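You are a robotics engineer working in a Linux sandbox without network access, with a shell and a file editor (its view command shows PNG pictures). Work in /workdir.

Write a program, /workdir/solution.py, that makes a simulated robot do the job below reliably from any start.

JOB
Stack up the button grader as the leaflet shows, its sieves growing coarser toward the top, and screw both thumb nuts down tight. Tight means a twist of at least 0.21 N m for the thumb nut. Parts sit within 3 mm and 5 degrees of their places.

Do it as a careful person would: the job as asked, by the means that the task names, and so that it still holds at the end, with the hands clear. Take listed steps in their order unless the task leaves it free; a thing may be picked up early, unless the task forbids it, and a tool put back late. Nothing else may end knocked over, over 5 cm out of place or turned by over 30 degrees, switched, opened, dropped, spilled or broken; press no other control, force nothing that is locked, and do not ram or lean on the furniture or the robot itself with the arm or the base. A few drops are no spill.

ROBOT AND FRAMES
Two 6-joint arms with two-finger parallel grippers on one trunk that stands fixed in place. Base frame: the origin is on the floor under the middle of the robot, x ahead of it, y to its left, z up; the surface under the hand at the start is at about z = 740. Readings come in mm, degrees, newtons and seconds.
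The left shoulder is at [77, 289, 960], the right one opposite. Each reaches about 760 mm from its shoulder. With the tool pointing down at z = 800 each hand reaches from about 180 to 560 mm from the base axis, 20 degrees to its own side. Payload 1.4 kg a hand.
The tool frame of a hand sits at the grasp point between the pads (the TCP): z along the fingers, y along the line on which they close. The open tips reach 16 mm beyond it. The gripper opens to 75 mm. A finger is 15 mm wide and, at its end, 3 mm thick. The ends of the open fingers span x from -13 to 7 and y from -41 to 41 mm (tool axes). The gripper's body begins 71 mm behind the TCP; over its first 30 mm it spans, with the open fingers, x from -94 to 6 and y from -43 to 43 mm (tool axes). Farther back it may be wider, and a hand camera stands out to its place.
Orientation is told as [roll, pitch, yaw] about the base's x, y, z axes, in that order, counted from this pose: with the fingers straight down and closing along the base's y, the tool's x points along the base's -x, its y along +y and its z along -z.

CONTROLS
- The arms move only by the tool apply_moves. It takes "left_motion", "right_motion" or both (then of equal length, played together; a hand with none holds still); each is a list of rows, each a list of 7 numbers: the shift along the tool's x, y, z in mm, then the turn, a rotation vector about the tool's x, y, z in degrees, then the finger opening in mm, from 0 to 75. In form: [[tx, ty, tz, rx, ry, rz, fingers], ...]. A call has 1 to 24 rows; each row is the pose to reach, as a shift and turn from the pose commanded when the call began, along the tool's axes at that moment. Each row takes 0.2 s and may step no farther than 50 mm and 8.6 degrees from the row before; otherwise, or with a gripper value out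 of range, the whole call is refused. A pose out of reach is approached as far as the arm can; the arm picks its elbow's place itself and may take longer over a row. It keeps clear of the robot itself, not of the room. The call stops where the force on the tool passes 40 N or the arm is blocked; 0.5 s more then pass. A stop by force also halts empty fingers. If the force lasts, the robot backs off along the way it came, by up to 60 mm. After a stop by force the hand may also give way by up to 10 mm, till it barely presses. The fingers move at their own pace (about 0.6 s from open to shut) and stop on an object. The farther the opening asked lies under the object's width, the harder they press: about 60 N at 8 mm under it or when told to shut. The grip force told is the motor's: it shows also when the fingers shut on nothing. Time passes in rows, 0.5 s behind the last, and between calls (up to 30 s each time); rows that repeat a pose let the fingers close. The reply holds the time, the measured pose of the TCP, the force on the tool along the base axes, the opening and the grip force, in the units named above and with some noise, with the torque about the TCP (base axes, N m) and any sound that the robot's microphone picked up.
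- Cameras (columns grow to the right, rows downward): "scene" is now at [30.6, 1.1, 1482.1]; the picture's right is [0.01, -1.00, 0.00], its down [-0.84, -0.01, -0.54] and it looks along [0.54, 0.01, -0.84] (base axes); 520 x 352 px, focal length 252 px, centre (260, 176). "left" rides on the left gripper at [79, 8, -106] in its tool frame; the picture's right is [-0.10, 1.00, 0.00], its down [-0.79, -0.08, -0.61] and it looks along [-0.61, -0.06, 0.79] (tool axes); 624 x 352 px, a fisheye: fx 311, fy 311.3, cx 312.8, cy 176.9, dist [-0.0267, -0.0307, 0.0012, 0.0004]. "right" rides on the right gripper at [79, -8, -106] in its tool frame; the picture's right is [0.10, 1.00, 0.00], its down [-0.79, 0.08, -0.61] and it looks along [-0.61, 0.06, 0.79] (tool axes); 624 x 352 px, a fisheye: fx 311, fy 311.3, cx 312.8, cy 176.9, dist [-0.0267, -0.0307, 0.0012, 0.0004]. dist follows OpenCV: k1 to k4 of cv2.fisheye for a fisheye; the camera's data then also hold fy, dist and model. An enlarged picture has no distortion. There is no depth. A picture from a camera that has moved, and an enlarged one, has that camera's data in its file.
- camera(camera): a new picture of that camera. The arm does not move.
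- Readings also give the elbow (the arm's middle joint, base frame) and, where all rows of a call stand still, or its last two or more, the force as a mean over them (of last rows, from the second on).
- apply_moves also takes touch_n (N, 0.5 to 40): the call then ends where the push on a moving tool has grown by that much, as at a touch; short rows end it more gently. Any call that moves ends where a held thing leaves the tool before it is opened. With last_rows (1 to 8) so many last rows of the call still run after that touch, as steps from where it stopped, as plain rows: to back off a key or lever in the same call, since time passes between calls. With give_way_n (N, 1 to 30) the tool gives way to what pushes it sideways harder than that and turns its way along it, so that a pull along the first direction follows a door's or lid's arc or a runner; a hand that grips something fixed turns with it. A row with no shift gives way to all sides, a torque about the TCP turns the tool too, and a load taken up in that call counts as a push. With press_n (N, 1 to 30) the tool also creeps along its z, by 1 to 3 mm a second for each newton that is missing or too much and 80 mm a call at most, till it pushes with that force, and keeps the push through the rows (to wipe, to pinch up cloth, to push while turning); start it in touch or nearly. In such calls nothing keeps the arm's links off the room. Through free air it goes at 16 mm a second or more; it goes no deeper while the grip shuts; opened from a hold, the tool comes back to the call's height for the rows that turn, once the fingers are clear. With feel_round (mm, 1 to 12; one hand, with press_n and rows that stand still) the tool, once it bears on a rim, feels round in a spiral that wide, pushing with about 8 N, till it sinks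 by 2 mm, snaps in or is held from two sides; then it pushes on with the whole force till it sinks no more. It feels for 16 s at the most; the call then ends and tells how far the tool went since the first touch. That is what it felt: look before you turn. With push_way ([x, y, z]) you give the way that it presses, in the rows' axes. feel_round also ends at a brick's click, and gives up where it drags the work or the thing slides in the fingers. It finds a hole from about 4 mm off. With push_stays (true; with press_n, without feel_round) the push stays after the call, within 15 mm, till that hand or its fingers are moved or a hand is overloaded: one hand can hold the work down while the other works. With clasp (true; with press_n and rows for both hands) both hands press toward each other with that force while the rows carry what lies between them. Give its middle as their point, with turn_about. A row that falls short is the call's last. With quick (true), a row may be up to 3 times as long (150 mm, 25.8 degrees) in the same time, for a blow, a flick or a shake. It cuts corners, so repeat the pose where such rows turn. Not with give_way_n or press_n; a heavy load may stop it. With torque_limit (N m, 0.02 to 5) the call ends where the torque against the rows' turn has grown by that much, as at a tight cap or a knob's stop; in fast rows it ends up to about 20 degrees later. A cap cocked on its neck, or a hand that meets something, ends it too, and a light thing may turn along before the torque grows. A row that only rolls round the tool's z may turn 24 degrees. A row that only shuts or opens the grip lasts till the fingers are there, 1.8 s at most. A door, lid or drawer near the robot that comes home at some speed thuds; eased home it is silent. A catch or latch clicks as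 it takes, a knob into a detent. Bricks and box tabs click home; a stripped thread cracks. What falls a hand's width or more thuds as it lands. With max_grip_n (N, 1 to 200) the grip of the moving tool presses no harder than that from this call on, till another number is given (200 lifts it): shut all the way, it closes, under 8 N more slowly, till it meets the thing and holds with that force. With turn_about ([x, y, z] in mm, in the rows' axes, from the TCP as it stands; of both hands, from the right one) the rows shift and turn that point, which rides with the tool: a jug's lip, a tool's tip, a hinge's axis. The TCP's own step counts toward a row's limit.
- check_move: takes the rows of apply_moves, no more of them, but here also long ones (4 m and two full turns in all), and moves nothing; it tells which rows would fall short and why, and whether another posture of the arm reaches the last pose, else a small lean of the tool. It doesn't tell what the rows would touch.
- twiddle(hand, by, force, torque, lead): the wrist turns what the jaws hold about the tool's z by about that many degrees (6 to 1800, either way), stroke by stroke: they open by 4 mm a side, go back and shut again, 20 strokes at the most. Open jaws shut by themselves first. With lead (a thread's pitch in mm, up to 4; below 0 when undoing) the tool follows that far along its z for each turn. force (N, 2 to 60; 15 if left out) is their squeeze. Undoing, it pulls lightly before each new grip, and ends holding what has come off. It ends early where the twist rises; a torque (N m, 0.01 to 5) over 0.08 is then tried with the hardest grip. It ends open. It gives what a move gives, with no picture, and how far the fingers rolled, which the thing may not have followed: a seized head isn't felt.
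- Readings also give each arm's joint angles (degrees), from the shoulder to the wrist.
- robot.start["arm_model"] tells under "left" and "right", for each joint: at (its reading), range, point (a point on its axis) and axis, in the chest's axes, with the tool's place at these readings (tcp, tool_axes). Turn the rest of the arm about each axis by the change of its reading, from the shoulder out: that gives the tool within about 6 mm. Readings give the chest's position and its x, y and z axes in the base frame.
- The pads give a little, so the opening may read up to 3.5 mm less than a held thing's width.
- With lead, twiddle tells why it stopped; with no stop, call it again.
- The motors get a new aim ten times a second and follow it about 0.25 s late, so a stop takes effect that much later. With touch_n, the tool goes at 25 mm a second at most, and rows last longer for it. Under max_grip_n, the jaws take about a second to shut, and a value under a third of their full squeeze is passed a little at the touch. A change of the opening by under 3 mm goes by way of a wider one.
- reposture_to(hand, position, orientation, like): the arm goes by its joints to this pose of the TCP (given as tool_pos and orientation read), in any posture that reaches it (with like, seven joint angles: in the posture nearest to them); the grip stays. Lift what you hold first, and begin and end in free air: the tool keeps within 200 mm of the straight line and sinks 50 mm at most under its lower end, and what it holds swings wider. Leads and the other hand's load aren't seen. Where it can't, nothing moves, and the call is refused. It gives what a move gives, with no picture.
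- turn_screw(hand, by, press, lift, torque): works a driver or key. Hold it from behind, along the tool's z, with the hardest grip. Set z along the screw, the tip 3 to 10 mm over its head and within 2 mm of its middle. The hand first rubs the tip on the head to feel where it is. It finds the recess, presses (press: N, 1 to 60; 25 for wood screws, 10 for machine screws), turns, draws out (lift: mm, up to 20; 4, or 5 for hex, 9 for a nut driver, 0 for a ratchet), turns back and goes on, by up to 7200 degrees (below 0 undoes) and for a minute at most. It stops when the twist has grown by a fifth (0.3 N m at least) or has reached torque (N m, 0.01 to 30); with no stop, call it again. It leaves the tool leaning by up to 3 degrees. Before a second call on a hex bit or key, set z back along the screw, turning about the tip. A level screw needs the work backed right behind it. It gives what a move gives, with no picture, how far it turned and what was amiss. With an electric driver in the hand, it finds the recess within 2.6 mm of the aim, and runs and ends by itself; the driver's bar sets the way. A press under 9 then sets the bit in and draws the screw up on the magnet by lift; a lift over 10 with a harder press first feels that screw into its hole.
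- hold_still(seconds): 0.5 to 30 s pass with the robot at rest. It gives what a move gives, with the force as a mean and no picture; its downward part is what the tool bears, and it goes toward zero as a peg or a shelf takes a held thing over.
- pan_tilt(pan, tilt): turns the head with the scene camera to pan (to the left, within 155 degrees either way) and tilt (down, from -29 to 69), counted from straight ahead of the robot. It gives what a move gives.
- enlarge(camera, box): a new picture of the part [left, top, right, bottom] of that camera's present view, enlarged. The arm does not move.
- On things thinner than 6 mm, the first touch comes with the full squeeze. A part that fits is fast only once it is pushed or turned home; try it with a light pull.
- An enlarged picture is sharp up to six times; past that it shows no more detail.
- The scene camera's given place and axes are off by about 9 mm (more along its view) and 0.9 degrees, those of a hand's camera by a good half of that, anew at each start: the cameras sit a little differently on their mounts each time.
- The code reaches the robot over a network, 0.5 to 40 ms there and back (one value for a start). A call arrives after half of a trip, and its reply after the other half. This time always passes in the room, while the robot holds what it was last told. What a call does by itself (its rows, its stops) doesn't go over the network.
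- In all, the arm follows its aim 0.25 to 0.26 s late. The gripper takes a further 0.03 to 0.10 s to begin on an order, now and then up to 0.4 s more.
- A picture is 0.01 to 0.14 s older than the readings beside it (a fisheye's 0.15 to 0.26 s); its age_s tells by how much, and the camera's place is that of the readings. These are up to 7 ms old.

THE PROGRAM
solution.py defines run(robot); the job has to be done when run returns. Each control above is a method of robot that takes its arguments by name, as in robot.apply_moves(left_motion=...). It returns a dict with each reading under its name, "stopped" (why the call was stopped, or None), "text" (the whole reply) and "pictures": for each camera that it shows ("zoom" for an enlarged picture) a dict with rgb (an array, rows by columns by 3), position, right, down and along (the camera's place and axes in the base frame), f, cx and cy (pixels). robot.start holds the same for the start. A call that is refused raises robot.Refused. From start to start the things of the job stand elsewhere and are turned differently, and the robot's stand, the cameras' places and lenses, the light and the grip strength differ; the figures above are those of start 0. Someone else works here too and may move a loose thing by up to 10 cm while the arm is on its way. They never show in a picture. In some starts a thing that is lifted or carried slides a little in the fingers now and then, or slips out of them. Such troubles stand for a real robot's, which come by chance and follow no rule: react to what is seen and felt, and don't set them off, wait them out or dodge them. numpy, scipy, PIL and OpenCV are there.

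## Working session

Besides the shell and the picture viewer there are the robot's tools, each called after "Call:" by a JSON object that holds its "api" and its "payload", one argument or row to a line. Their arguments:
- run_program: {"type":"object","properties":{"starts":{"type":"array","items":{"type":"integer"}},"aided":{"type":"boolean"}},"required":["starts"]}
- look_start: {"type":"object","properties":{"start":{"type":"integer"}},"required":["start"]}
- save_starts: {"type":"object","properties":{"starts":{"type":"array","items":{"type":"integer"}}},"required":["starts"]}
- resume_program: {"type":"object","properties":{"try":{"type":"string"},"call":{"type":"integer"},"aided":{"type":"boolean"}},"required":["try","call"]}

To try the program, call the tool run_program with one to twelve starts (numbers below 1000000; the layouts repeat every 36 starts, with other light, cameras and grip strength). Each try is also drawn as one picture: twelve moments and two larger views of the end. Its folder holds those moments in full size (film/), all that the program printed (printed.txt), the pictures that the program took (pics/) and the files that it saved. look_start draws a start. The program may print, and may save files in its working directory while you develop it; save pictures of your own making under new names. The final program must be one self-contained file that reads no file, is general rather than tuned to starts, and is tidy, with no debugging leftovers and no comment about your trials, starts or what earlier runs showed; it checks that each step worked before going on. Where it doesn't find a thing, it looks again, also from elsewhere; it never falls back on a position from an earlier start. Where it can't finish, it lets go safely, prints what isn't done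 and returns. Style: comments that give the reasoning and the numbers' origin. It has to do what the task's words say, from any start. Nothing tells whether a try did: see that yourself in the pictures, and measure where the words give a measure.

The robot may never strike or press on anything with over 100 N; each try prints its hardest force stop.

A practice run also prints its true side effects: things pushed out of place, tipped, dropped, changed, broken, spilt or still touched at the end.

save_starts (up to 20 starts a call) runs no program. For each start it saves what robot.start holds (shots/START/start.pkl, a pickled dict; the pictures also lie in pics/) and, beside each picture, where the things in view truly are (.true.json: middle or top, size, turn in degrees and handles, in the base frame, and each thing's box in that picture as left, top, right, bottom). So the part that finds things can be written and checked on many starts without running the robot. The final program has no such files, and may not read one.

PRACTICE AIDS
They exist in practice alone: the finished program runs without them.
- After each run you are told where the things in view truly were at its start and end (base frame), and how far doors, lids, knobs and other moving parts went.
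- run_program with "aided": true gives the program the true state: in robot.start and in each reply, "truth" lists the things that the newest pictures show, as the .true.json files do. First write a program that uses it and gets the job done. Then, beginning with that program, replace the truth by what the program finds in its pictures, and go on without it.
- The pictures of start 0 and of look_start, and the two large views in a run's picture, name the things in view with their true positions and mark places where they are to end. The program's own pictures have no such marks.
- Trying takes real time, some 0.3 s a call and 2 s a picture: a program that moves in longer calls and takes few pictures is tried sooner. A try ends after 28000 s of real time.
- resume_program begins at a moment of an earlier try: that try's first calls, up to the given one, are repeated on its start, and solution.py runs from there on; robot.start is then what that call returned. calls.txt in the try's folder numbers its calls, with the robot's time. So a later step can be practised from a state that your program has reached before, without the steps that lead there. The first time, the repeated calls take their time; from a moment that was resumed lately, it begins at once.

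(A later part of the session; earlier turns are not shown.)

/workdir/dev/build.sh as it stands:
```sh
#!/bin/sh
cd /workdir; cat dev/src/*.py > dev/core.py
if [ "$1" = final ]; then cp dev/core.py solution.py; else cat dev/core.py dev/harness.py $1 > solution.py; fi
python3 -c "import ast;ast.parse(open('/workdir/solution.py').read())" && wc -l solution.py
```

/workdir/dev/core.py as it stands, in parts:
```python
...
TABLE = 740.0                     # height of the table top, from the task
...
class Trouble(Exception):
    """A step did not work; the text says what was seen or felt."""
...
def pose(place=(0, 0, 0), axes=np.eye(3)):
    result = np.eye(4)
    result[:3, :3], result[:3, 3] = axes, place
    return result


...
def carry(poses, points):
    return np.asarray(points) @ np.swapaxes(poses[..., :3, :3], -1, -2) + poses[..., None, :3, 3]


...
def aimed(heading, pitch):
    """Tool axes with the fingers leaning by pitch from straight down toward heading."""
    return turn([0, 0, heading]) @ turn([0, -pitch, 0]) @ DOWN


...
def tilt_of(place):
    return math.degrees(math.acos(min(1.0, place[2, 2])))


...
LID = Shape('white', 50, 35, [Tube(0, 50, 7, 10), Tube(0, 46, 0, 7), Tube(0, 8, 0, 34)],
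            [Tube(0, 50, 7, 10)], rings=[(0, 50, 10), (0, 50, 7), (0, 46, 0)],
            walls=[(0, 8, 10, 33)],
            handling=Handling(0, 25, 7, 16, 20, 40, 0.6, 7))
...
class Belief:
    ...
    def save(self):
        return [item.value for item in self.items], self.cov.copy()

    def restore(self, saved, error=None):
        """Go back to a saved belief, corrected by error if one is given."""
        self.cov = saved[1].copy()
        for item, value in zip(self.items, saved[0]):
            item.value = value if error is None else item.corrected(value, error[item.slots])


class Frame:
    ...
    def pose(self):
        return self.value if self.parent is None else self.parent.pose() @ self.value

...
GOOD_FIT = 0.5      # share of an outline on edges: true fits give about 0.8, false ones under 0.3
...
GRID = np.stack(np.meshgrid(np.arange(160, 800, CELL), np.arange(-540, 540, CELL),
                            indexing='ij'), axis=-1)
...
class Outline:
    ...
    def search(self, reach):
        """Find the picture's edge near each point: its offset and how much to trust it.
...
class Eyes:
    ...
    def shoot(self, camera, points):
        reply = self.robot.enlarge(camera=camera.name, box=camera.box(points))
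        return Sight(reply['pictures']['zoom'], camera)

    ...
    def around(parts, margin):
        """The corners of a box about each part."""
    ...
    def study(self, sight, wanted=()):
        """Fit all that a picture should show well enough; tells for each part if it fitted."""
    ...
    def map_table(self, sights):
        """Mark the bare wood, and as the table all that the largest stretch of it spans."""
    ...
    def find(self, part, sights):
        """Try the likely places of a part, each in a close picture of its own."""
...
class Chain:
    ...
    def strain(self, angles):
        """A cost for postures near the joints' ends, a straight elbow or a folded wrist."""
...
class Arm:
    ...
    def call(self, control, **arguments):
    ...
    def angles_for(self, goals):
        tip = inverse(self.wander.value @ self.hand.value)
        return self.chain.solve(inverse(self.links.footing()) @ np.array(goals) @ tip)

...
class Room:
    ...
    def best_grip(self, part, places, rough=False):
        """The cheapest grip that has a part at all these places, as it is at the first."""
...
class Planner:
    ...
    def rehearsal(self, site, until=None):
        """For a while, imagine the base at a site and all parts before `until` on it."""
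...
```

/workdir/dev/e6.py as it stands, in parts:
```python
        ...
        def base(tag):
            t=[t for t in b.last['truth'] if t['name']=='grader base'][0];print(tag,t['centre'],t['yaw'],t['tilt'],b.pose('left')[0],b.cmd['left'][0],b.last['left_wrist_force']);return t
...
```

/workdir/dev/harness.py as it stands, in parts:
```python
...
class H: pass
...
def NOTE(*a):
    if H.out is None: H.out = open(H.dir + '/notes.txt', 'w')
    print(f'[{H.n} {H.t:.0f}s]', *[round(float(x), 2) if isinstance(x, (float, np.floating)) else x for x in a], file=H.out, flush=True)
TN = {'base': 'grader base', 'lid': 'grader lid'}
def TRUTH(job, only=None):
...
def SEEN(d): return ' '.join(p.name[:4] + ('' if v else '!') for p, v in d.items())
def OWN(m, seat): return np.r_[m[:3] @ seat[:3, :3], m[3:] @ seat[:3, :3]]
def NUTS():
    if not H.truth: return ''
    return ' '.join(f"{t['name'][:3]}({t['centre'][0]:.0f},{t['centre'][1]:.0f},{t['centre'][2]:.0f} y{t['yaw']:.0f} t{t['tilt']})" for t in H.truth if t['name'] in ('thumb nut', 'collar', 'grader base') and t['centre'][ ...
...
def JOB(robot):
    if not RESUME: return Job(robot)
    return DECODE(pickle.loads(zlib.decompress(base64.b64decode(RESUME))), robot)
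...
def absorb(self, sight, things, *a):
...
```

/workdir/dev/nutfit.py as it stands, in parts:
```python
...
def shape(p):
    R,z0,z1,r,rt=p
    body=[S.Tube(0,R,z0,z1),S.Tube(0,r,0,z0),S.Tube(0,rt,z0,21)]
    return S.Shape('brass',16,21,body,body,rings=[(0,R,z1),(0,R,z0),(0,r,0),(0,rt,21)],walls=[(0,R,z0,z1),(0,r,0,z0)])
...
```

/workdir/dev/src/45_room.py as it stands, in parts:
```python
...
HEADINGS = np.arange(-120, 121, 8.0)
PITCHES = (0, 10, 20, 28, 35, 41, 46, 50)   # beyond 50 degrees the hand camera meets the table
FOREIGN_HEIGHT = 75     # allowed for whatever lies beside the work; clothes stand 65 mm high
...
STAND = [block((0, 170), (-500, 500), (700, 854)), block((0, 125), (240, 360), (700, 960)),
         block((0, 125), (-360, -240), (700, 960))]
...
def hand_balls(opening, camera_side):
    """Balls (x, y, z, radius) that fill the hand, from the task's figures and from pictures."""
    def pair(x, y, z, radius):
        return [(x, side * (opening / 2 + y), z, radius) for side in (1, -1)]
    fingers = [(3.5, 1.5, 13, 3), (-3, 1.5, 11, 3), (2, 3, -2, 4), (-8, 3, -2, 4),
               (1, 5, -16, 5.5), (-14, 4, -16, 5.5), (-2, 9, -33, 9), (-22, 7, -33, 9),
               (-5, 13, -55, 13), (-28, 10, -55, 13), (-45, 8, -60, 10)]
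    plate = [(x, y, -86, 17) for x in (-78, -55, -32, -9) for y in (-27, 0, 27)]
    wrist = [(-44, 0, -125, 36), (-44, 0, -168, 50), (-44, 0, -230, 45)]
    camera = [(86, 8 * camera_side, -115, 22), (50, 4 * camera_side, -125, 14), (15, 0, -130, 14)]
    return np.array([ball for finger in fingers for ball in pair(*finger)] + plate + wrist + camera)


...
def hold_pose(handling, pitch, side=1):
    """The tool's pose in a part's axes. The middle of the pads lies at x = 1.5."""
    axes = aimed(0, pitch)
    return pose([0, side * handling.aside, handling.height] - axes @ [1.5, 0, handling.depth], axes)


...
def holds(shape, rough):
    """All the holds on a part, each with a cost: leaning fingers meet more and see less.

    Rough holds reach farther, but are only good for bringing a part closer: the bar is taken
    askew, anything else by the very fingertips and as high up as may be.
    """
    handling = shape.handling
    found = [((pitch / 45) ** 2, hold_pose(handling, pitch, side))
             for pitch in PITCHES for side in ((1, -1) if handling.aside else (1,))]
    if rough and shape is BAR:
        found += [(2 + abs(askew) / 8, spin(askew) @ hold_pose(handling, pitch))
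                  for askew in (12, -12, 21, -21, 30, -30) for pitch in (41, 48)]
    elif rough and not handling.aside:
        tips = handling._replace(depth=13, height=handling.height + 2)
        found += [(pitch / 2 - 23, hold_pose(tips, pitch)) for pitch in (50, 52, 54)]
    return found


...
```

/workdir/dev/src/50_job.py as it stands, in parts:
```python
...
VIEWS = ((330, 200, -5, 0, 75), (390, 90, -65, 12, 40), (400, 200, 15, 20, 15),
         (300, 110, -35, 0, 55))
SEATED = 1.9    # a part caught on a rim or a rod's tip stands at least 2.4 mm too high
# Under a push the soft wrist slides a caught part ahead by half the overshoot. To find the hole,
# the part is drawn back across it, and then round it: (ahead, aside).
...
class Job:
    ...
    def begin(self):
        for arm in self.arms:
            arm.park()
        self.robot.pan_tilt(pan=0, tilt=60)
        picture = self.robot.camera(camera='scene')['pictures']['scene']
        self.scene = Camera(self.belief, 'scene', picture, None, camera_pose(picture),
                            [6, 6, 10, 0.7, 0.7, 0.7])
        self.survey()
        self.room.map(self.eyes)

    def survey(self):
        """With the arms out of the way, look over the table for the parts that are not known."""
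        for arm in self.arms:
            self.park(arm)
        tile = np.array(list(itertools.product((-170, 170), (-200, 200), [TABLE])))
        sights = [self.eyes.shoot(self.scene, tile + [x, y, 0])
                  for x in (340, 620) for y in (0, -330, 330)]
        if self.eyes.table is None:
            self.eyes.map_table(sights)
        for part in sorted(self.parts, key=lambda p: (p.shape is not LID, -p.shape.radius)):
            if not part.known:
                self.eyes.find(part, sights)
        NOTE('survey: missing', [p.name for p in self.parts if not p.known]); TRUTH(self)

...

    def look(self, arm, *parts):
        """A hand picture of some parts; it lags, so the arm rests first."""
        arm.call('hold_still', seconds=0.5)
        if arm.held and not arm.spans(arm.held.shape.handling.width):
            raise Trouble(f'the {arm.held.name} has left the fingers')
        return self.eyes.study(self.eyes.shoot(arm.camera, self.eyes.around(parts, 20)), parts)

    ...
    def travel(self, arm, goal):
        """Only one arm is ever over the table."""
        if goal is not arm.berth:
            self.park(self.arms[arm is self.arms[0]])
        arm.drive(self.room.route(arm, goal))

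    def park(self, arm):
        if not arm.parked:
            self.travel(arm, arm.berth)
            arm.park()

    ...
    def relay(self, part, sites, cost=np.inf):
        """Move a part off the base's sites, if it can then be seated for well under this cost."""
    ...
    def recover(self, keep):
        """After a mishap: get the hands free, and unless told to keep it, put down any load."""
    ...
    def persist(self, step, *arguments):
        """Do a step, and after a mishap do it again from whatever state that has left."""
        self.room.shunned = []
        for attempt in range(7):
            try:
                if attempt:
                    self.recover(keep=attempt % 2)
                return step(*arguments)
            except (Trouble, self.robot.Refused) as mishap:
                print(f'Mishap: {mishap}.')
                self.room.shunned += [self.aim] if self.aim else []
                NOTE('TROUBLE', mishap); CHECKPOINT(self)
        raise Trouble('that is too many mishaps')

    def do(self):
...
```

```bash
cd /workdir/dev; python3 - <<'E'
p='src/45_room.py'; s=open(p).read()
s=s.replace("camera = [(86, 8 * camera_side, -115, 22), (50, 4 * camera_side, -125, 14), (15, 0, -130, 14)]",
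"camera = [(86, 18 * camera_side, -120, 16), (86, -2 * camera_side, -120, 16),\n              (80, 8 * camera_side, -108, 12), (50, 4 * camera_side, -125, 14), (15, 0, -130, 14)]")
s=s.replace("found += [(pitch / 2 - 23, hold_pose(tips, pitch)) for pitch in (50, 52, 54)]","found += [(pitch / 4 - 10, hold_pose(tips, pitch)) for pitch in (50, 53, 56)]")
s=s.replace("# beyond 50 degrees the hand camera meets the table","# by 57 degrees the hand camera meets the table")
s=s.replace('''from the task's figures and from pictures."""''','''from the task's figures, pictures and touch."""''')
open(p,'w').write(s)

p='src/50_job.py'; s=open(p).read()
a=s.index('    def survey(self):'); b=s.index('    def look(self, arm')
s=s[:a]+'''    def search(self, sights):
        """Large parts first, and the lid before the pan, which it could be taken for."""
        for part in sorted(self.parts, key=lambda p: (p.shape is not LID, -p.shape.radius)):
            if not part.known:
                self.eyes.find(part, sights)
        NOTE('search: missing', [p.name for p in self.parts if not p.known]); TRUTH(self); LOST(self)

    def survey(self):
        """With the arms out of the way, look over the table for the parts that are not known."""
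        for arm in self.arms:
            self.park(arm)
        tile = np.array(list(itertools.product((-170, 170), (-200, 200), [TABLE])))
        sights = [self.eyes.shoot(self.scene, tile + [x, y, 0])
                  for x in (340, 620) for y in (0, -330, 330)]
        if self.eyes.table is None:
            self.eyes.map_table(sights)
        self.search(sights)

    def peer(self, arm, x, y, heading, pitch, opening):
        """A wide hand picture from above the rods."""
        arm.opening = opening
        self.travel(arm, pose([x, arm.side * y, 960], aimed(arm.side * heading, pitch)))
        arm.call('hold_still', seconds=0.5)
        corners = carry(arm.camera.pose(), [(-0.62, -0.62, 1), (0.62, 0.62, 1)])
        return self.eyes.shoot(arm.camera, corners)

    def locate(self, *parts):
        """Look for whatever is not known; the base and these parts have to be found.

        What the grader hides from the head, a free hand may see from the side.
        """
        def missing():
            return [part.name for part in (self.base, *parts) if not part.known]

        if not all(part.known for part in self.parts):
            self.survey()
        for arm, view in itertools.product(self.arms, LOOKOUTS):
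            if missing() and not arm.held:
                self.search([self.peer(arm, *view)])
        if missing():
            raise Trouble(f'the {missing()[0]} is not to be found')

    def calibrate(self, arm):
        for view in VIEWS:
            sight, saved = self.peer(arm, *view), self.belief.save()
            if self.eyes.absorb(sight, [arm.hand])[arm.hand] < GOOD_FIT:
                self.belief.restore(saved)
            self.eyes.study(sight)
        TRUTH(self)

'''+s[b:]
s=s.replace('''         (300, 110, -35, 0, 55))
''','''         (300, 110, -35, 0, 55))
LOOKOUTS = ((520, 230, -55, 10, 75), (330, 220, -70, 0, 75), (400, 300, 10, 0, 75))
''')
a=s.index("        for arm in self.arms:\n            self.park(arm)\n\n\ndef run")
s=s[:a]+'''
    def withdraw(self):
        """Whatever has happened, leave nothing in the hands and the hands beside the table."""
        for _ in range(3):
            with suppress(Trouble, self.robot.Refused):
                self.recover(keep=False)
                for arm in self.arms:
                    self.park(arm)
                return

    def undone(self):
        """What is not done, with a last look from the head at whether the stack stands."""
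        faults = [f'the {part.name} is not in place' for part in self.stack if not part.seated]
        faults += ['a thumb nut is not tight' for nut in self.nuts if nut not in self.tight]
        if not faults:
            found = self.eyes.study(self.eyes.shoot(self.scene, self.eyes.around([self.base], 10)))
            NOTE('last look', SEEN(found))
            if sum(found.values()) < len(found) / 2:
                faults.append('the grader does not look as it should')
        return faults


def run(robot):
    job = JOB(robot)
    try:
        job.do()
    except Trouble as trouble:
        print(f'Giving up: {trouble}.')
    finally:
        job.withdraw()
    faults = job.undone()
    print(f"Not done: {'; '.join(faults)}." if faults else 'The grader is stacked up and tight.')
'''
s=s.replace("raise Trouble('that is too many mishaps')","raise Trouble('the same step has failed seven times')")
open(p,'w').write(s)
p='harness.py'; s=open(p).read()
s=s.replace("def NUTS():","""def LOST(job):
    for n in {TN.get(p.name, p.name) for p in job.parts if not p.known}:
        NOTE('  lost', n, [(t['centre'], t.get('tilt'), t.get('yaw')) for t in H.truth or [] if t['name'] == n])
def NUTS():""")
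open(p,'w').write(s)
E
./build.sh;  export OMP_NUM_THREADS=1 OPENBLAS_NUM_THREADS=1; python3 - <<'E'
from lays import *
j=job(5)
for arm in j.arms:
    for x,y,h,p,o in S.LOOKOUTS+S.VIEWS:
        q=arm.angles_for([S.pose([x,arm.side*y,960],S.aimed(arm.side*h,p))]); print(arm.name,q.round(),arm.chain.strain(q))
E
time python3 lays4.py 19 3
```

```text
2146 solution.py
left [[ 10.  54.  31.  89.  83. -45.]] [inf]
left [[ 23.   9. 100.  72.  90. -47.]] [0.5]
left [[-1. 26. 78. 77. 90.  9.]] [1.16]
left [[18. 14. 94. 73. 90. 13.]] [0.58]
left [[ 33.  26.  76.  68.  83. -32.]] [0.27]
left [[ 18.  11.  97.  56. 100.  31.]] [0.05]
left [[38. 18. 89. 74. 89.  3.]] [0.71]
right [[ 10.  54.  31.  89.  83. -45.]] [inf]
right [[ 23.   9. 100.  72.  90. -47.]] [0.5]
right [[-1. 26. 78. 77. 90.  9.]] [1.16]
right [[18. 14. 94. 73. 90. 13.]] [0.58]
right [[ 33.  26.  76.  68.  83. -31.]] [0.27]
right [[ 18.  11.  97.  56. 100.  31.]] [0.05]
right [[38. 18. 89. 74. 89.  3.]] [0.71]
19 (46s): hardship 1.99; rehearsed clamp bar 3.1; rehearsed thumb nut 3.96; rehearsed thumb nut inf; relay thumb nut inf inf 30 None
3 (8s): hardship 2.58
real	0m46.075s
user	0m53.523s
sys	0m0.099s
```

```bash
cd /workdir/dev; sed -i 's/LOOKOUTS = ((520, 230, -55, 10, 75)/LOOKOUTS = ((510, 230, -50, 22, 75)/' src/50_job.py; ./build.sh; export OMP_NUM_THREADS=1 OPENBLAS_NUM_THREADS=1; python3 - <<'E'
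from lays import *
S.NOTE=print
j=job(19)
arm=j.arms[0];x,y,h,p,o=S.LOOKOUTS[0];q=arm.angles_for([S.pose([x,arm.side*y,960],S.aimed(arm.side*h,p))]); print(arm.name,q.round(),arm.chain.strain(q))
j.room.floor[:]=(S.GRID[...,0]>235)&(S.GRID[...,0]<760)&(abs(S.GRID[...,1])<400)
nut=j.stack[-1]
with j.planner.rehearsal(j.base.pose(),nut):
    t=time.time();g,pl,l=j.planner.relay(nut,[j.base.pose()],lambda place:j.room.best_grip(nut,[nut.pose(),place],rough=True))
    print(g.cost,S.tilt_of(g.hold@S.pose(axes=S.DOWN)),g[3:],time.time()-t)
E
```

```text
2146 solution.py
left [[  7.  35.  64.  65.  75. -41.]] [0.21]
relay thumb nut 6.5477511536914355 0.41654749235418237 16 (array([400.,  84.]), 0.0)
6.131203661337253 52.99999999999999 (np.float64(24.0), 60, array([ 0.27,  0.12, -0.  ])) 24.98477268218994
```

```bash
cd /workdir; cp solution.py dev/sol027.py
```

```text
(no output)
```

Call:
{"api": "run_program", "payload": {
  "starts": [39,40,41,42,43,44,45,47,49,51,52,55],
  "aided": true
}}

```text
start 39: the program ran to its end; ended at 1425 s after 873 calls; force stops 0; side effects: none; picture: runs/027_start39/film.png
truly, at the start (base frame, mm): grader base middle [571.0, 11.0, 828.0], turned -16.0 degrees; catch pan middle [300.0, -247.0, 755.0], turned 33.0 degrees; pink sieve middle [614.0, 172.0, 755.0], turned -91.0 degrees; teal sieve middle [451.0, -236.0, 755.0], turned -163.0 degrees; orange sieve middle [329.0, 190.0, 755.0], turned 67.0 degrees; purple sieve middle [606.0, -148.0, 755.0], turned 94.0 degrees; grader lid middle [470.0, 173.0, 757.0], turned -86.0 degrees; clamp bar middle [380.0, -69.0, 746.0], turned -78.0 degrees; collar middle [281.0, -78.0, 745.0], turned -95.0 degrees; collar middle [507.0, -126.0, 745.0], turned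 -45.0 degrees; thumb nut middle [305.0, -3.0, 750.0], turned -132.0 degrees; thumb nut middle [351.0, 70.0, 750.0], turned 168.0 degrees; teal box left front ear middle [354.0, -371.0, 741.0], turned to -0.0 degrees (shut 90.0, open 0.0); teal box left side middle [443.0, -371.0, 741.0], turned to 0.0 degrees (shut 90.0, open 0.0); blue t-shirt middle [399.0, 411.0, 762.0], its own corners (two of the hem, then the upper outer ends) [[372.0, 426.0, 741.0], [416.0, 378.0, 776.0], [413.0, 330.0, 773.0], [363.0, 511.0, 746.0]], the middle of its top edge [502.0, 348.0, 744.0], 25% lying open
truly, at the end (base frame, mm): grader base middle [571.0, 9.0, 828.0], turned -17.0 degrees; catch pan middle [572.0, 9.0, 770.0], turned 55.0 degrees; pink sieve middle [572.0, 9.0, 794.0], turned -134.0 degrees; teal sieve middle [572.0, 10.0, 818.0], turned -147.0 degrees; orange sieve middle [572.0, 10.0, 842.0], turned 35.0 degrees; purple sieve middle [571.0, 10.0, 866.0], turned 110.0 degrees; grader lid middle [571.0, 9.0, 892.0], turned -95.0 degrees; clamp bar middle [571.0, 9.0, 891.0], turned -17.0 degrees; collar middle [635.0, -10.0, 902.0], turned -75.0 degrees; collar middle [507.0, 29.0, 902.0], turned -32.0 degrees; thumb nut middle [635.0, -10.0, 918.0], turned -30.0 degrees; thumb nut middle [506.0, 29.0, 917.0], turned -41.0 degrees; teal box inner wall middle [305.0, -500.0, 741.0], turned to -0.0 degrees (shut 90.0, open 0.0); teal box wall top middle [331.0, -500.0, 741.0], turned to -0.0 degrees (shut 90.0, open 0.0); teal box front wall middle [357.0, -500.0, 741.0], turned to -0.0 degrees (shut 90.0, open 0.0); blue t-shirt middle [399.0, 411.0, 762.0], its own corners (two of the hem, then the upper outer ends) [[372.0, 426.0, 741.0], [416.0, 378.0, 776.0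], [413.0, 330.0, 773.0], [363.0, 511.0, 746.0]], the middle of its top edge [502.0, 348.0, 744.0], 25% lying open
truly, parts that move: teal box left front ear turns from 90 (shut) to 0 (open) degrees: -0 at the start, -0 to -0 on the way, -0 at the end; teal box left side turns from 90 (shut) to 0 (open) degrees: 0 at the start, 0 to 0 on the way, 0 at the end; teal box inner wall turns from 90 (shut) to 0 (open) degrees: -0 at the start, -0 to -0 on the way, -0 at the end; teal box wall top turns from 90 (shut) to 0 (open) degrees: -0 at the start, -0 to -0 on the way, -0 at the end; teal box front wall turns from 90 (shut) to 0 (open) degrees: -0 at the start, -0 to -0 on the way, -0 at the end; teal box left back ear turns from 90 (shut) to 0 (open) degrees: 0 at the start, 0 to 0 on the way, 0 at the end; teal box left lid wing turns from 90 (shut) to 0 (open) degrees: 0 at the start, 0 to 0 on the way, 0 at the end
Mishap: the thumb nut is not where it was seen.
The grader is stacked up and tight.

start 40: the program ran to its end; ended at 1414 s after 859 calls; force stops 0; side effects: none; picture: runs/027_start40/film.png
truly, at the start (base frame, mm): grader base middle [575.0, 3.0, 828.0], turned 76.0 degrees; catch pan middle [348.0, -226.0, 755.0], turned -178.0 degrees; pink sieve middle [642.0, 210.0, 755.0], turned -98.0 degrees; teal sieve middle [472.0, -181.0, 755.0], turned -92.0 degrees; orange sieve middle [335.0, 216.0, 755.0], turned 30.0 degrees; purple sieve middle [626.0, -202.0, 755.0], turned 52.0 degrees; grader lid middle [475.0, 205.0, 757.0], turned -6.0 degrees; clamp bar middle [386.0, 46.0, 746.0], turned -81.0 degrees; collar middle [300.0, -90.0, 745.0], turned -26.0 degrees; collar middle [466.0, -58.0, 745.0],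 turned 144.0 degrees; thumb nut middle [355.0, -75.0, 750.0], turned 26.0 degrees; thumb nut middle [299.0, 79.0, 750.0], turned 53.0 degrees; teal box left front ear middle [354.0, -321.0, 741.0], turned to -0.0 degrees (shut 90.0, open 0.0); teal box left side middle [443.0, -321.0, 741.0], turned to 0.0 degrees (shut 90.0, open 0.0); teal box left back ear middle [529.0, -321.0, 741.0], turned to 0.0 degrees (shut 90.0, open 0.0); teal box inner wall middle [305.0, -450.0, 741.0], turned to -0.0 degrees (shut 90.0, open 0.0)
truly, at the end (base frame, mm): grader base middle [575.0, 3.0, 828.0], turned 76.0 degrees; catch pan middle [575.0, 2.0, 770.0], turned -124.0 degrees; pink sieve middle [575.0, 1.0, 794.0], turned -130.0 degrees; teal sieve middle [575.0, 0.0, 818.0], turned -70.0 degrees; orange sieve middle [576.0, 0.0, 842.0], turned 11.0 degrees; purple sieve middle [577.0, 1.0, 866.0], turned 91.0 degrees; grader lid middle [576.0, 1.0, 892.0], turned -15.0 degrees; clamp bar middle [575.0, 2.0, 891.0], turned -105.0 degrees; collar middle [593.0, 68.0, 902.0], turned 7.0 degrees; collar middle [559.0, -62.0, 902.0], turned 155.0 degrees; thumb nut middle [592.0, 68.0, 917.0], turned -154.0 degrees; thumb nut middle [559.0, -62.0, 917.0], turned 148.0 degrees; teal box inner wall middle [305.0, -450.0, 741.0], turned to -0.0 degrees (shut 90.0, open 0.0); teal box wall top middle [331.0, -450.0, 741.0], turned to -0.0 degrees (shut 90.0, open 0.0); teal box front wall middle [356.0, -450.0, 741.0], turned to -0.0 degrees (shut 90.0, open 0.0); blue t-shirt middle [399.0, 460.0, 762.0], its own corners (two of the hem, then the upper outer ends) [[373.0, 476.0, 741.0], [416.0, 428.0, 776.0], [413.0, 380.0, 773.0], [363.0, 561.0, 746.0]], the middle of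 its top edge [502.0, 398.0, 744.0], 25% lying open
truly, parts that move: teal box left front ear turns from 90 (shut) to 0 (open) degrees: -0 at the start, -0 to -0 on the way, -0 at the end; teal box left side turns from 90 (shut) to 0 (open) degrees: 0 at the start, 0 to 0 on the way, 0 at the end; teal box left back ear turns from 90 (shut) to 0 (open) degrees: 0 at the start, 0 to 0 on the way, 0 at the end; teal box inner wall turns from 90 (shut) to 0 (open) degrees: -0 at the start, -0 to -0 on the way, -0 at the end; teal box wall top turns from 90 (shut) to 0 (open) degrees: -0 at the start, -0 to -0 on the way, -0 at the end; teal box front wall turns from 90 (shut) to 0 (open) degrees: -0 at the start, -0 to -0 on the way, -0 at the end; teal box back wall turns from 90 (shut) to 0 (open) degrees: -0 at the start, -0 to -0 on the way, -0 at the end; teal box right front ear turns from 90 (shut) to 0 (open) degrees: -0 at the start, -0 to -0 on the way, -0 at the end
The grader is stacked up and tight.

start 41: the program ran to its end; ended at 1206 s after 763 calls; force stops 0; side effects: none; picture: runs/027_start41/film.png
truly, at the start (base frame, mm): grader base middle [477.0, 118.0, 828.0], turned -97.0 degrees; catch pan middle [273.0, -113.0, 755.0], turned -153.0 degrees; pink sieve middle [584.0, 307.0, 755.0], turned 148.0 degrees; teal sieve middle [424.0, -86.0, 755.0], turned -86.0 degrees; orange sieve middle [254.0, 270.0, 755.0], turned -86.0 degrees; purple sieve middle [581.0, -136.0, 755.0], turned 8.0 degrees; grader lid middle [390.0, 314.0, 757.0], turned -102.0 degrees; clamp bar middle [606.0, 94.0, 746.0], turned -96.0 degrees; collar middle [266.0, 181.0, 745.0], turned 64.0 degrees; collar middle [260.0, 78.0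, 745.0], turned 6.0 degrees; thumb nut middle [345.0, 220.0, 750.0], turned 20.0 degrees; thumb nut middle [265.0, -11.0, 750.0], turned 21.0 degrees; teal box left front ear middle [304.0, -221.0, 741.0], turned to -0.0 degrees (shut 90.0, open 0.0); teal box left side middle [393.0, -221.0, 741.0], turned to 0.0 degrees (shut 90.0, open 0.0); teal box left back ear middle [479.0, -221.0, 741.0], turned to 0.0 degrees (shut 90.0, open 0.0); blue t-shirt middle [349.0, 560.0, 762.0], its own corners (two of the hem, then the upper outer ends) [[323.0, 576.0, 741.0], [366.0, 528.0, 776.0], [363.0, 480.0, 773.0], [313.0, 661.0, 746.0]], the middle of its top edge [452.0, 498.0, 744.0], 25% lying open
truly, at the end (base frame, mm): grader base middle [477.0, 118.0, 828.0], turned -97.0 degrees; catch pan middle [477.0, 118.0, 770.0], turned -50.0 degrees; pink sieve middle [477.0, 118.0, 794.0], turned 73.0 degrees; teal sieve middle [477.0, 118.0, 818.0], turned -103.0 degrees; orange sieve middle [477.0, 118.0, 842.0], turned 152.0 degrees; purple sieve middle [477.0, 118.0, 866.0], turned 40.0 degrees; grader lid middle [477.0, 118.0, 892.0], turned -126.0 degrees; clamp bar middle [476.0, 118.0, 891.0], turned -97.0 degrees; collar middle [484.0, 185.0, 902.0], turned 159.0 degrees; collar middle [468.0, 52.0, 902.0], turned 45.0 degrees; thumb nut middle [469.0, 52.0, 918.0], turned 177.0 degrees; thumb nut middle [485.0, 185.0, 917.0], turned -124.0 degrees; teal box right front ear middle [304.0, -479.0, 741.0], turned to -0.0 degrees (shut 90.0, open 0.0); orange button case middle [285.0, -585.0, 750.0], turned -86.0 degrees; blue t-shirt middle [349.0, 560.0, 762.0], its own corners (two of the hem, then the upper outer ends) [[323.0, 576.0, 741.0], [366.0,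 528.0, 776.0], [363.0, 480.0, 773.0], [313.0, 661.0, 746.0]], the middle of its top edge [452.0, 498.0, 744.0], 25% lying open; teal box inner wall middle [255.0, -350.0, 741.0], turned to -0.0 degrees (shut 90.0, open 0.0)
truly, parts that move: teal box left front ear turns from 90 (shut) to 0 (open) degrees: -0 at the start, -0 to -0 on the way, -0 at the end; teal box left side turns from 90 (shut) to 0 (open) degrees: 0 at the start, 0 to 0 on the way, 0 at the end; teal box left back ear turns from 90 (shut) to 0 (open) degrees: 0 at the start, 0 to 0 on the way, 0 at the end; teal box right front ear turns from 90 (shut) to 0 (open) degrees: -0 at the start, -0 to -0 on the way, -0 at the end; teal box inner wall turns from 90 (shut) to 0 (open) degrees: -0 at the start, -0 to -0 on the way, -0 at the end; teal box wall top turns from 90 (shut) to 0 (open) degrees: -0 at the start, -0 to -0 on the way, -0 at the end; teal box front wall turns from 90 (shut) to 0 (open) degrees: -0 at the start, -0 to -0 on the way, -0 at the end; teal box left lid wing turns from 90 (shut) to 0 (open) degrees: 0 at the start, 0 to 0 on the way, 0 at the end
Mishap: the left arm stopped: out of reach.
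The grader is stacked up and tight.

start 42: the program ran to its end; ended at 1376 s after 835 calls; force stops 0; side effects: none; picture: runs/027_start42/film.png
truly, at the start (base frame, mm): grader base middle [551.0, 104.0, 828.0], turned -94.0 degrees; catch pan middle [389.0, -118.0, 755.0], turned -89.0 degrees; pink sieve middle [678.0, 277.0, 755.0], turned -8.0 degrees; teal sieve middle [525.0, -72.0, 755.0], turned -92.0 degrees; orange sieve middle [389.0, 269.0, 755.0], turned -128.0 degrees; purple sieve middle [673.0, -113.0, 755.0], turned -140.0 degrees; grader lid middle [555.0, 281.0, 757.0], turned -92.0 degrees; clamp bar middle [427.0, 85.0, 746.0], turned -99.0 degrees; collar middle [503.0, -173.0, 745.0], turned 56.0 degrees; collar middle [359.0, 44.0, 745.0], turned -176.0 degrees; thumb nut middle [349.0, 138.0, 750.0], turned -89.0 degrees; thumb nut middle [670.0, 113.0, 750.0], turned 53.0 degrees; teal box left front ear middle [404.0, -271.0, 741.0], turned to -0.0 degrees (shut 90.0, open 0.0); teal box left side middle [493.0, -271.0, 741.0], turned to 0.0 degrees (shut 90.0, open 0.0); blue t-shirt middle [449.0, 510.0, 762.0], its own corners (two of the hem, then the upper outer ends) [[423.0, 526.0, 741.0], [466.0, 478.0, 776.0], [463.0, 430.0, 773.0], [413.0, 611.0, 746.0]], the middle of its top edge [552.0, 448.0, 744.0], 25% lying open; teal box inner wall middle [355.0, -400.0, 741.0], turned to -0.0 degrees (shut 90.0, open 0.0)
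truly, at the end (base frame, mm): grader base middle [534.0, 96.0, 828.0], turned -108.0 degrees; catch pan middle [535.0, 96.0, 770.0], turned -105.0 degrees; pink sieve middle [535.0, 96.0, 794.0], turned -59.0 degrees; teal sieve middle [536.0, 97.0, 818.0], turned -100.0 degrees; orange sieve middle [536.0, 97.0, 842.0], turned -178.0 degrees; purple sieve middle [535.0, 97.0, 866.0], turned -117.0 degrees; grader lid middle [534.0, 96.0, 892.0], turned -117.0 degrees; clamp bar middle [534.0, 97.0, 891.0], turned -107.0 degrees; collar middle [514.0, 33.0, 902.0], turned 73.0 degrees; collar middle [554.0, 160.0, 902.0], turned -151.0 degrees; thumb nut middle [514.0, 32.0, 918.0], turned 124.0 degrees; thumb nut middle [554.0, 160.0, 917.0], turned 114.0 degrees; teal box inner wall middle [355.0, -400.0, 741.0], turned to -0.0 degrees (shut 90.0, open 0.0); teal box wall top middle [381.0, -400.0, 741.0], turned to -0.0 degrees (shut 90.0, open 0.0); teal box right front ear middle [404.0, -529.0, 741.0], turned to -0.0 degrees (shut 90.0, open 0.0); teal box front wall middle [406.0, -400.0, 741.0], turned to -0.0 degrees (shut 90.0, open 0.0)
truly, parts that move: teal box left front ear turns from 90 (shut) to 0 (open) degrees: -0 at the start, -0 to -0 on the way, -0 at the end; teal box left side turns from 90 (shut) to 0 (open) degrees: 0 at the start, 0 to 0 on the way, 0 at the end; teal box inner wall turns from 90 (shut) to 0 (open) degrees: -0 at the start, -0 to -0 on the way, -0 at the end; teal box wall top turns from 90 (shut) to 0 (open) degrees: -0 at the start, -0 to -0 on the way, -0 at the end; teal box right front ear turns from 90 (shut) to 0 (open) degrees: -0 at the start, -0 to -0 on the way, -0 at the end; teal box front wall turns from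 90 (shut) to 0 (open) degrees: -0 at the start, -0 to -0 on the way, -0 at the end; teal box left back ear turns from 90 (shut) to 0 (open) degrees: 0 at the start, 0 to 0 on the way, 0 at the end; teal box left lid wing turns from 90 (shut) to 0 (open) degrees: 0 at the start, 0 to 0 on the way, 0 at the end
Mishap: the left arm stopped: out of reach.
Mishap: the left arm stopped: out of reach.
The grader is stacked up and tight.

start 43: the program ran to its end; ended at 1234 s after 789 calls; force stops 0; side effects: none; picture: runs/027_start43/film.png
truly, at the start (base frame, mm): grader base middle [529.0, -51.0, 828.0], turned -24.0 degrees; catch pan middle [335.0, -213.0, 755.0], turned -92.0 degrees; pink sieve middle [607.0, 155.0, 755.0], turned -88.0 degrees; teal sieve middle [464.0, -238.0, 755.0], turned 86.0 degrees; orange sieve middle [348.0, 186.0, 755.0], turned -92.0 degrees; purple sieve middle [615.0, -238.0, 755.0], turned 59.0 degrees; grader lid middle [468.0, 147.0, 757.0], turned -91.0 degrees; clamp bar middle [381.0, -43.0, 746.0], turned -90.0 degrees; collar middle [269.0, 92.0, 745.0], turned -161.0 degrees; collar middle [325.0, -127.0, 745.0], turned 6.0 degrees; thumb nut middle [324.0, 20.0, 750.0], turned -28.0 degrees; thumb nut middle [296.0, -75.0, 750.0], turned 0.0 degrees; teal box left front ear middle [354.0, -371.0, 741.0], turned to -0.0 degrees (shut 90.0, open 0.0); teal box left side middle [443.0, -371.0, 741.0], turned to 0.0 degrees (shut 90.0, open 0.0); teal box left back ear middle [529.0, -371.0, 741.0], turned to 0.0 degrees (shut 90.0, open 0.0); teal box wall top middle [331.0, -500.0, 741.0], turned to -0.0 degrees (shut 90.0, open 0.0)
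truly, at the end (base frame, mm): grader base middle [529.0, -51.0, 828.0], turned -24.0 degrees; catch pan middle [529.0, -52.0, 770.0], turned -129.0 degrees; pink sieve middle [529.0, -51.0, 794.0], turned -130.0 degrees; teal sieve middle [530.0, -51.0, 818.0], turned 84.0 degrees; orange sieve middle [530.0, -49.0, 842.0], turned -132.0 degrees; purple sieve middle [530.0, -49.0, 866.0], turned 73.0 degrees; grader lid middle [529.0, -50.0, 892.0], turned -123.0 degrees; clamp bar middle [528.0, -51.0, 891.0], turned -24.0 degrees; collar middle [589.0, -78.0, 902.0], turned 147.0 degrees; collar middle [467.0, -24.0, 902.0], turned -2.0 degrees; thumb nut middle [467.0, -24.0, 917.0], turned 92.0 degrees; thumb nut middle [590.0, -78.0, 918.0], turned 150.0 degrees; teal box inner wall middle [305.0, -500.0, 741.0], turned to -0.0 degrees (shut 90.0, open 0.0); teal box wall top middle [331.0, -500.0, 741.0], turned to -0.0 degrees (shut 90.0, open 0.0); teal box front wall middle [356.0, -500.0, 741.0], turned to -0.0 degrees (shut 90.0, open 0.0); blue t-shirt middle [399.0, 410.0, 762.0], its own corners (two of the hem, then the upper outer ends) [[373.0, 426.0, 741.0], [416.0, 378.0, 776.0], [413.0, 330.0, 773.0], [363.0, 511.0, 746.0]], the middle of its top edge [502.0, 348.0, 744.0], 25% lying open
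truly, parts that move: teal box left front ear turns from 90 (shut) to 0 (open) degrees: -0 at the start, -0 to -0 on the way, -0 at the end; teal box left side turns from 90 (shut) to 0 (open) degrees: 0 at the start, 0 to 0 on the way, 0 at the end; teal box left back ear turns from 90 (shut) to 0 (open) degrees: 0 at the start, 0 to 0 on the way, 0 at the end; teal box wall top turns from 90 (shut) to 0 (open) degrees: -0 at the start, -0 to -0 on the way, -0 at the end; teal box inner wall turns from 90 (shut) to 0 (open) degrees: -0 at the start, -0 to -0 on the way, -0 at the end; teal box front wall turns from 90 (shut) to 0 (open) degrees: -0 at the start, -0 to -0 on the way, -0 at the end; teal box left lid wing turns from 90 (shut) to 0 (open) degrees: 0 at the start, 0 to 0 on the way, 0 at the end; teal box lid turns from 90 (shut) to 0 (open) degrees: -0 at the start, -0 to -0 on the way, -0 at the end
The grader is stacked up and tight.

start 44: the program ran to its end; ended at 1178 s after 738 calls; force stops 0; side effects: none; picture: runs/027_start44/film.png
truly, at the start (base frame, mm): grader base middle [526.0, 106.0, 828.0], turned -17.0 degrees; catch pan middle [337.0, -100.0, 755.0], turned 90.0 degrees; pink sieve middle [615.0, 283.0, 755.0], turned 27.0 degrees; teal sieve middle [473.0, -160.0, 755.0], turned -106.0 degrees; orange sieve middle [308.0, 267.0, 755.0], turned 88.0 degrees; purple sieve middle [624.0, -126.0, 755.0], turned 101.0 degrees; grader lid middle [450.0, 258.0, 757.0], turned -174.0 degrees; clamp bar middle [374.0, 92.0, 746.0], turned -79.0 degrees; collar middle [481.0, -24.0, 745.0], turned 135.0 degrees; collar middle [619.0, -14.0, 745.0], turned -40.0 degrees; thumb nut middle [274.0, -14.0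, 750.0], turned -106.0 degrees; thumb nut middle [305.0, 170.0, 750.0], turned 4.0 degrees; teal box left front ear middle [354.0, -271.0, 741.0], turned to -0.0 degrees (shut 90.0, open 0.0); teal box left side middle [443.0, -271.0, 741.0], turned to 0.0 degrees (shut 90.0, open 0.0); teal box left back ear middle [529.0, -271.0, 741.0], turned to 0.0 degrees (shut 90.0, open 0.0); teal box wall top middle [331.0, -400.0, 741.0], turned to -0.0 degrees (shut 90.0, open 0.0)
truly, at the end (base frame, mm): grader base middle [526.0, 107.0, 828.0], turned -17.0 degrees; catch pan middle [526.0, 106.0, 770.0], turned 134.0 degrees; pink sieve middle [527.0, 107.0, 794.0], turned 27.0 degrees; teal sieve middle [527.0, 107.0, 818.0], turned -114.0 degrees; orange sieve middle [528.0, 107.0, 842.0], turned 123.0 degrees; purple sieve middle [528.0, 107.0, 866.0], turned 123.0 degrees; grader lid middle [527.0, 107.0, 892.0], turned 170.0 degrees; clamp bar middle [526.0, 106.0, 891.0], turned -17.0 degrees; collar middle [463.0, 126.0, 902.0], turned 151.0 degrees; collar middle [590.0, 87.0, 902.0], turned -69.0 degrees; thumb nut middle [591.0, 88.0, 918.0], turned 99.0 degrees; thumb nut middle [462.0, 126.0, 918.0], turned -167.0 degrees; teal box inner wall middle [305.0, -400.0, 741.0], turned to -0.0 degrees (shut 90.0, open 0.0); teal box wall top middle [331.0, -400.0, 741.0], turned to -0.0 degrees (shut 90.0, open 0.0); teal box right front ear middle [354.0, -529.0, 741.0], turned to -0.0 degrees (shut 90.0, open 0.0); blue t-shirt middle [399.0, 511.0, 762.0], its own corners (two of the hem, then the upper outer ends) [[372.0, 526.0, 741.0], [416.0, 478.0, 776.0], [413.0, 430.0, 773.0], [363.0, 611.0, 746.0]], the middle of its top edge [502.0, 448.0, 744.0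], 25% lying open
truly, parts that move: teal box left front ear turns from 90 (shut) to 0 (open) degrees: -0 at the start, -0 to -0 on the way, -0 at the end; teal box left side turns from 90 (shut) to 0 (open) degrees: 0 at the start, 0 to 0 on the way, 0 at the end; teal box left back ear turns from 90 (shut) to 0 (open) degrees: 0 at the start, 0 to 0 on the way, 0 at the end; teal box wall top turns from 90 (shut) to 0 (open) degrees: -0 at the start, -0 to -0 on the way, -0 at the end; teal box inner wall turns from 90 (shut) to 0 (open) degrees: -0 at the start, -0 to -0 on the way, -0 at the end; teal box right front ear turns from 90 (shut) to 0 (open) degrees: -0 at the start, -0 to -0 on the way, -0 at the end; teal box front wall turns from 90 (shut) to 0 (open) degrees: -0 at the start, -0 to -0 on the way, -0 at the end; teal box left lid wing turns from 90 (shut) to 0 (open) degrees: 0 at the start, 0 to 0 on the way, 0 at the end
The grader is stacked up and tight.

start 45: the program ran to its end; ended at 1502 s after 975 calls; force stops 0; side effects: none; picture: runs/027_start45/film.png
truly, at the start (base frame, mm): grader base middle [637.0, 93.0, 828.0], turned -179.0 degrees; catch pan middle [322.0, -164.0, 755.0], turned 11.0 degrees; pink sieve middle [666.0, 254.0, 755.0], turned -98.0 degrees; teal sieve middle [510.0, -149.0, 755.0], turned -89.0 degrees; orange sieve middle [373.0, 276.0, 755.0], turned -94.0 degrees; purple sieve middle [683.0, -162.0, 755.0], turned 93.0 degrees; grader lid middle [520.0, 239.0, 757.0], turned -81.0 degrees; clamp bar middle [468.0, 81.0, 746.0], turned -109.0 degrees; collar middle [461.0, -66.0, 745.0], turned -17.0 degrees; collar middle [370.0, -31.0, 745.0], turned 75.0 degrees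; thumb nut middle [346.0, 152.0, 750.0], turned 7.0 degrees; thumb nut middle [315.0, 41.0, 750.0], turned -123.0 degrees; teal box left front ear middle [404.0, -271.0, 741.0], turned to -0.0 degrees (shut 90.0, open 0.0); teal box left side middle [493.0, -271.0, 741.0], turned to 0.0 degrees (shut 90.0, open 0.0); teal box inner wall middle [355.0, -400.0, 741.0], turned to -0.0 degrees (shut 90.0, open 0.0); teal box wall top middle [381.0, -400.0, 741.0], turned to -0.0 degrees (shut 90.0, open 0.0)
truly, at the end (base frame, mm): grader base middle [612.0, 102.0, 828.0], turned -168.0 degrees; catch pan middle [613.0, 102.0, 770.0], turned 55.0 degrees; pink sieve middle [613.0, 101.0, 794.0], turned -107.0 degrees; teal sieve middle [613.0, 100.0, 818.0], turned -75.0 degrees; orange sieve middle [614.0, 99.0, 842.0], turned -151.0 degrees; purple sieve middle [614.0, 99.0, 866.0], turned 93.0 degrees; grader lid middle [614.0, 100.0, 892.0], turned -82.0 degrees; clamp bar middle [613.0, 101.0, 891.0], turned 12.0 degrees; collar middle [547.0, 87.0, 902.0], turned -18.0 degrees; collar middle [678.0, 116.0, 902.0], turned 106.0 degrees; thumb nut middle [547.0, 88.0, 917.0], turned 171.0 degrees; thumb nut middle [678.0, 116.0, 917.0], turned 59.0 degrees; teal box inner wall middle [355.0, -400.0, 741.0], turned to -0.0 degrees (shut 90.0, open 0.0); teal box wall top middle [381.0, -400.0, 741.0], turned to -0.0 degrees (shut 90.0, open 0.0); teal box right front ear middle [404.0, -529.0, 741.0], turned to -0.0 degrees (shut 90.0, open 0.0); blue t-shirt middle [449.0, 510.0, 762.0], its own corners (two of the hem, then the upper outer ends) [[423.0, 526.0, 741.0], [466.0, 478.0, 776.0], [463.0, 430.0, 773.0], [413.0, 611.0, 746.0]], the middle of its top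 edge [552.0, 448.0, 744.0], 25% lying open
truly, parts that move: teal box left front ear turns from 90 (shut) to 0 (open) degrees: -0 at the start, -0 to -0 on the way, -0 at the end; teal box left side turns from 90 (shut) to 0 (open) degrees: 0 at the start, 0 to 0 on the way, 0 at the end; teal box inner wall turns from 90 (shut) to 0 (open) degrees: -0 at the start, -0 to -0 on the way, -0 at the end; teal box wall top turns from 90 (shut) to 0 (open) degrees: -0 at the start, -0 to -0 on the way, -0 at the end; teal box right front ear turns from 90 (shut) to 0 (open) degrees: -0 at the start, -0 to -0 on the way, -0 at the end; teal box front wall turns from 90 (shut) to 0 (open) degrees: -0 at the start, -0 to -0 on the way, -0 at the end; teal box left back ear turns from 90 (shut) to 0 (open) degrees: 0 at the start, 0 to 0 on the way, 0 at the end; teal box left lid wing turns from 90 (shut) to 0 (open) degrees: 0 at the start, 0 to 0 on the way, 0 at the end
Mishap: the purple sieve is not where it was seen.
The grader is stacked up and tight.

start 47: the program ran to its end; ended at 1283 s after 842 calls; force stops 0; side effects: none; picture: runs/027_start47/film.png
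truly, at the start (base frame, mm): grader base middle [561.0, -66.0, 828.0], turned -75.0 degrees; catch pan middle [304.0, -221.0, 755.0], turned 84.0 degrees; pink sieve middle [605.0, 113.0, 755.0], turned -108.0 degrees; teal sieve middle [465.0, -296.0, 755.0], turned -107.0 degrees; orange sieve middle [317.0, 136.0, 755.0], turned -9.0 degrees; purple sieve middle [608.0, -248.0, 755.0], turned -166.0 degrees; grader lid middle [468.0, 112.0, 757.0], turned -82.0 degrees; clamp bar middle [398.0, -107.0, 746.0], turned 93.0 degrees; collar middle [454.0, -33.0, 745.0], turned -16.0 degrees; collar middle [298.0, -332.0, 745.0], turned 119.0 degrees; thumb nut middle [339.0, 41.0, 750.0], turned 48.0 degrees; thumb nut middle [276.0, -42.0, 750.0], turned 71.0 degrees; blue t-shirt middle [399.0, 360.0, 762.0], its own corners (two of the hem, then the upper outer ends) [[373.0, 376.0, 741.0], [416.0, 328.0, 776.0], [413.0, 280.0, 773.0], [363.0, 461.0, 746.0]], the middle of its top edge [502.0, 298.0, 744.0], 25% lying open; teal box left front ear middle [354.0, -421.0, 741.0], turned to -0.0 degrees (shut 90.0, open 0.0); teal box left side middle [443.0, -421.0, 741.0], turned to 0.0 degrees (shut 90.0, open 0.0); teal box left back ear middle [529.0, -421.0, 741.0], turned to 0.0 degrees (shut 90.0, open 0.0)
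truly, at the end (base frame, mm): grader base middle [542.0, -63.0, 828.0], turned -61.0 degrees; catch pan middle [542.0, -63.0, 770.0], turned 10.0 degrees; pink sieve middle [542.0, -63.0, 794.0], turned -115.0 degrees; teal sieve middle [542.0, -64.0, 818.0], turned -116.0 degrees; orange sieve middle [542.0, -64.0, 842.0], turned -75.0 degrees; purple sieve middle [542.0, -63.0, 866.0], turned -174.0 degrees; grader lid middle [542.0, -63.0, 892.0], turned -99.0 degrees; clamp bar middle [542.0, -64.0, 891.0], turned 118.0 degrees; collar middle [574.0, -123.0, 902.0], turned -25.0 degrees; collar middle [510.0, -5.0, 902.0], turned 71.0 degrees; thumb nut middle [510.0, -4.0, 917.0], turned 169.0 degrees; thumb nut middle [574.0, -122.0, 918.0], turned -166.0 degrees; teal box inner wall middle [305.0, -550.0, 741.0], turned to -0.0 degrees (shut 90.0, open 0.0); teal box wall top middle [331.0, -550.0, 741.0], turned to -0.0 degrees (shut 90.0, open 0.0); teal box left front ear middle [354.0, -421.0, 741.0], turned to -0.0 degrees (shut 90.0, open 0.0); teal box front wall middle [356.0, -550.0, 741.0], turned to -0.0 degrees (shut 90.0, open 0.0)
truly, parts that move: teal box left front ear turns from 90 (shut) to 0 (open) degrees: -0 at the start, -0 to -0 on the way, -0 at the end; teal box left side turns from 90 (shut) to 0 (open) degrees: 0 at the start, 0 to 0 on the way, 0 at the end; teal box left back ear turns from 90 (shut) to 0 (open) degrees: 0 at the start, 0 to 0 on the way, 0 at the end; teal box inner wall turns from 90 (shut) to 0 (open) degrees: -0 at the start, -0 to -0 on the way, -0 at the end; teal box wall top turns from 90 (shut) to 0 (open) degrees: -0 at the start, -0 to -0 on the way, -0 at the end; teal box front wall turns from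 90 (shut) to 0 (open) degrees: -0 at the start, -0 to -0 on the way, -0 at the end; teal box left lid wing turns from 90 (shut) to 0 (open) degrees: 0 at the start, 0 to 0 on the way, 0 at the end; teal box lid turns from 90 (shut) to 0 (open) degrees: -0 at the start, -0 to -0 on the way, -0 at the end
The grader is stacked up and tight.

start 49: the program ran to its end; ended at 1420 s after 888 calls; force stops 0; side effects: none; picture: runs/027_start49/film.png
truly, at the start (base frame, mm): grader base middle [636.0, 7.0, 828.0], turned 57.0 degrees; catch pan middle [367.0, -206.0, 755.0], turned -90.0 degrees; pink sieve middle [688.0, 219.0, 755.0], turned -103.0 degrees; teal sieve middle [520.0, -160.0, 755.0], turned -90.0 degrees; orange sieve middle [371.0, 179.0, 755.0], turned -88.0 degrees; purple sieve middle [655.0, -192.0, 755.0], turned 116.0 degrees; grader lid middle [512.0, 204.0, 757.0], turned -96.0 degrees; clamp bar middle [463.0, 44.0, 746.0], turned -90.0 degrees; collar middle [346.0, 51.0, 745.0], turned 2.0 degrees; collar middle [322.0, -73.0, 745.0], turned -94.0 degrees; thumb nut middle [398.0, 88.0, 750.0], turned 103.0 degrees; thumb nut middle [383.0, -67.0, 750.0], turned -57.0 degrees; blue t-shirt middle [449.0, 460.0, 762.0], its own corners (two of the hem, then the upper outer ends) [[423.0, 476.0, 741.0], [466.0, 428.0, 776.0], [463.0, 380.0, 773.0], [413.0, 561.0, 746.0]], the middle of its top edge [552.0, 398.0, 744.0], 25% lying open; teal box left front ear middle [404.0, -321.0, 741.0], turned to -0.0 degrees (shut 90.0, open 0.0); teal box left side middle [493.0, -321.0, 741.0], turned to 0.0 degrees (shut 90.0, open 0.0); teal box inner wall middle [355.0, -450.0, 741.0], turned to -0.0 degrees (shut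 90.0, open 0.0)
truly, at the end (base frame, mm): grader base middle [617.0, -5.0, 828.0], turned 44.0 degrees; catch pan middle [618.0, -6.0, 770.0], turned -47.0 degrees; pink sieve middle [618.0, -7.0, 794.0], turned -118.0 degrees; teal sieve middle [617.0, -7.0, 818.0], turned -69.0 degrees; orange sieve middle [617.0, -6.0, 842.0], turned -74.0 degrees; purple sieve middle [617.0, -5.0, 866.0], turned 129.0 degrees; grader lid middle [617.0, -5.0, 892.0], turned -112.0 degrees; clamp bar middle [617.0, -4.0, 891.0], turned -136.0 degrees; collar middle [568.0, -51.0, 902.0], turned -24.0 degrees; collar middle [665.0, 42.0, 902.0], turned -63.0 degrees; thumb nut middle [569.0, -52.0, 918.0], turned -101.0 degrees; thumb nut middle [665.0, 42.0, 917.0], turned 108.0 degrees; teal box inner wall middle [355.0, -450.0, 741.0], turned to -0.0 degrees (shut 90.0, open 0.0); teal box wall top middle [381.0, -450.0, 741.0], turned to -0.0 degrees (shut 90.0, open 0.0); teal box front wall middle [406.0, -450.0, 741.0], turned to -0.0 degrees (shut 90.0, open 0.0); blue t-shirt middle [449.0, 460.0, 762.0], its own corners (two of the hem, then the upper outer ends) [[423.0, 476.0, 741.0], [466.0, 428.0, 776.0], [463.0, 380.0, 773.0], [413.0, 561.0, 746.0]], the middle of its top edge [552.0, 398.0, 744.0], 25% lying open
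truly, parts that move: teal box left front ear turns from 90 (shut) to 0 (open) degrees: -0 at the start, -0 to -0 on the way, -0 at the end; teal box left side turns from 90 (shut) to 0 (open) degrees: 0 at the start, 0 to 0 on the way, 0 at the end; teal box inner wall turns from 90 (shut) to 0 (open) degrees: -0 at the start, -0 to -0 on the way, -0 at the end; teal box wall top turns from 90 (shut) to 0 (open) degrees: -0 at the start, -0 to -0 on the way, -0 at the end; teal box front wall turns from 90 (shut) to 0 (open) degrees: -0 at the start, -0 to -0 on the way, -0 at the end; teal box right front ear turns from 90 (shut) to 0 (open) degrees: -0 at the start, -0 to -0 on the way, -0 at the end; teal box left back ear turns from 90 (shut) to 0 (open) degrees: 0 at the start, 0 to 0 on the way, 0 at the end; teal box left lid wing turns from 90 (shut) to 0 (open) degrees: 0 at the start, 0 to 0 on the way, 0 at the end
The grader is stacked up and tight.

start 51: the program ran to its end; ended at 1348 s after 857 calls; force stops 0; side effects: none; picture: runs/027_start51/film.png
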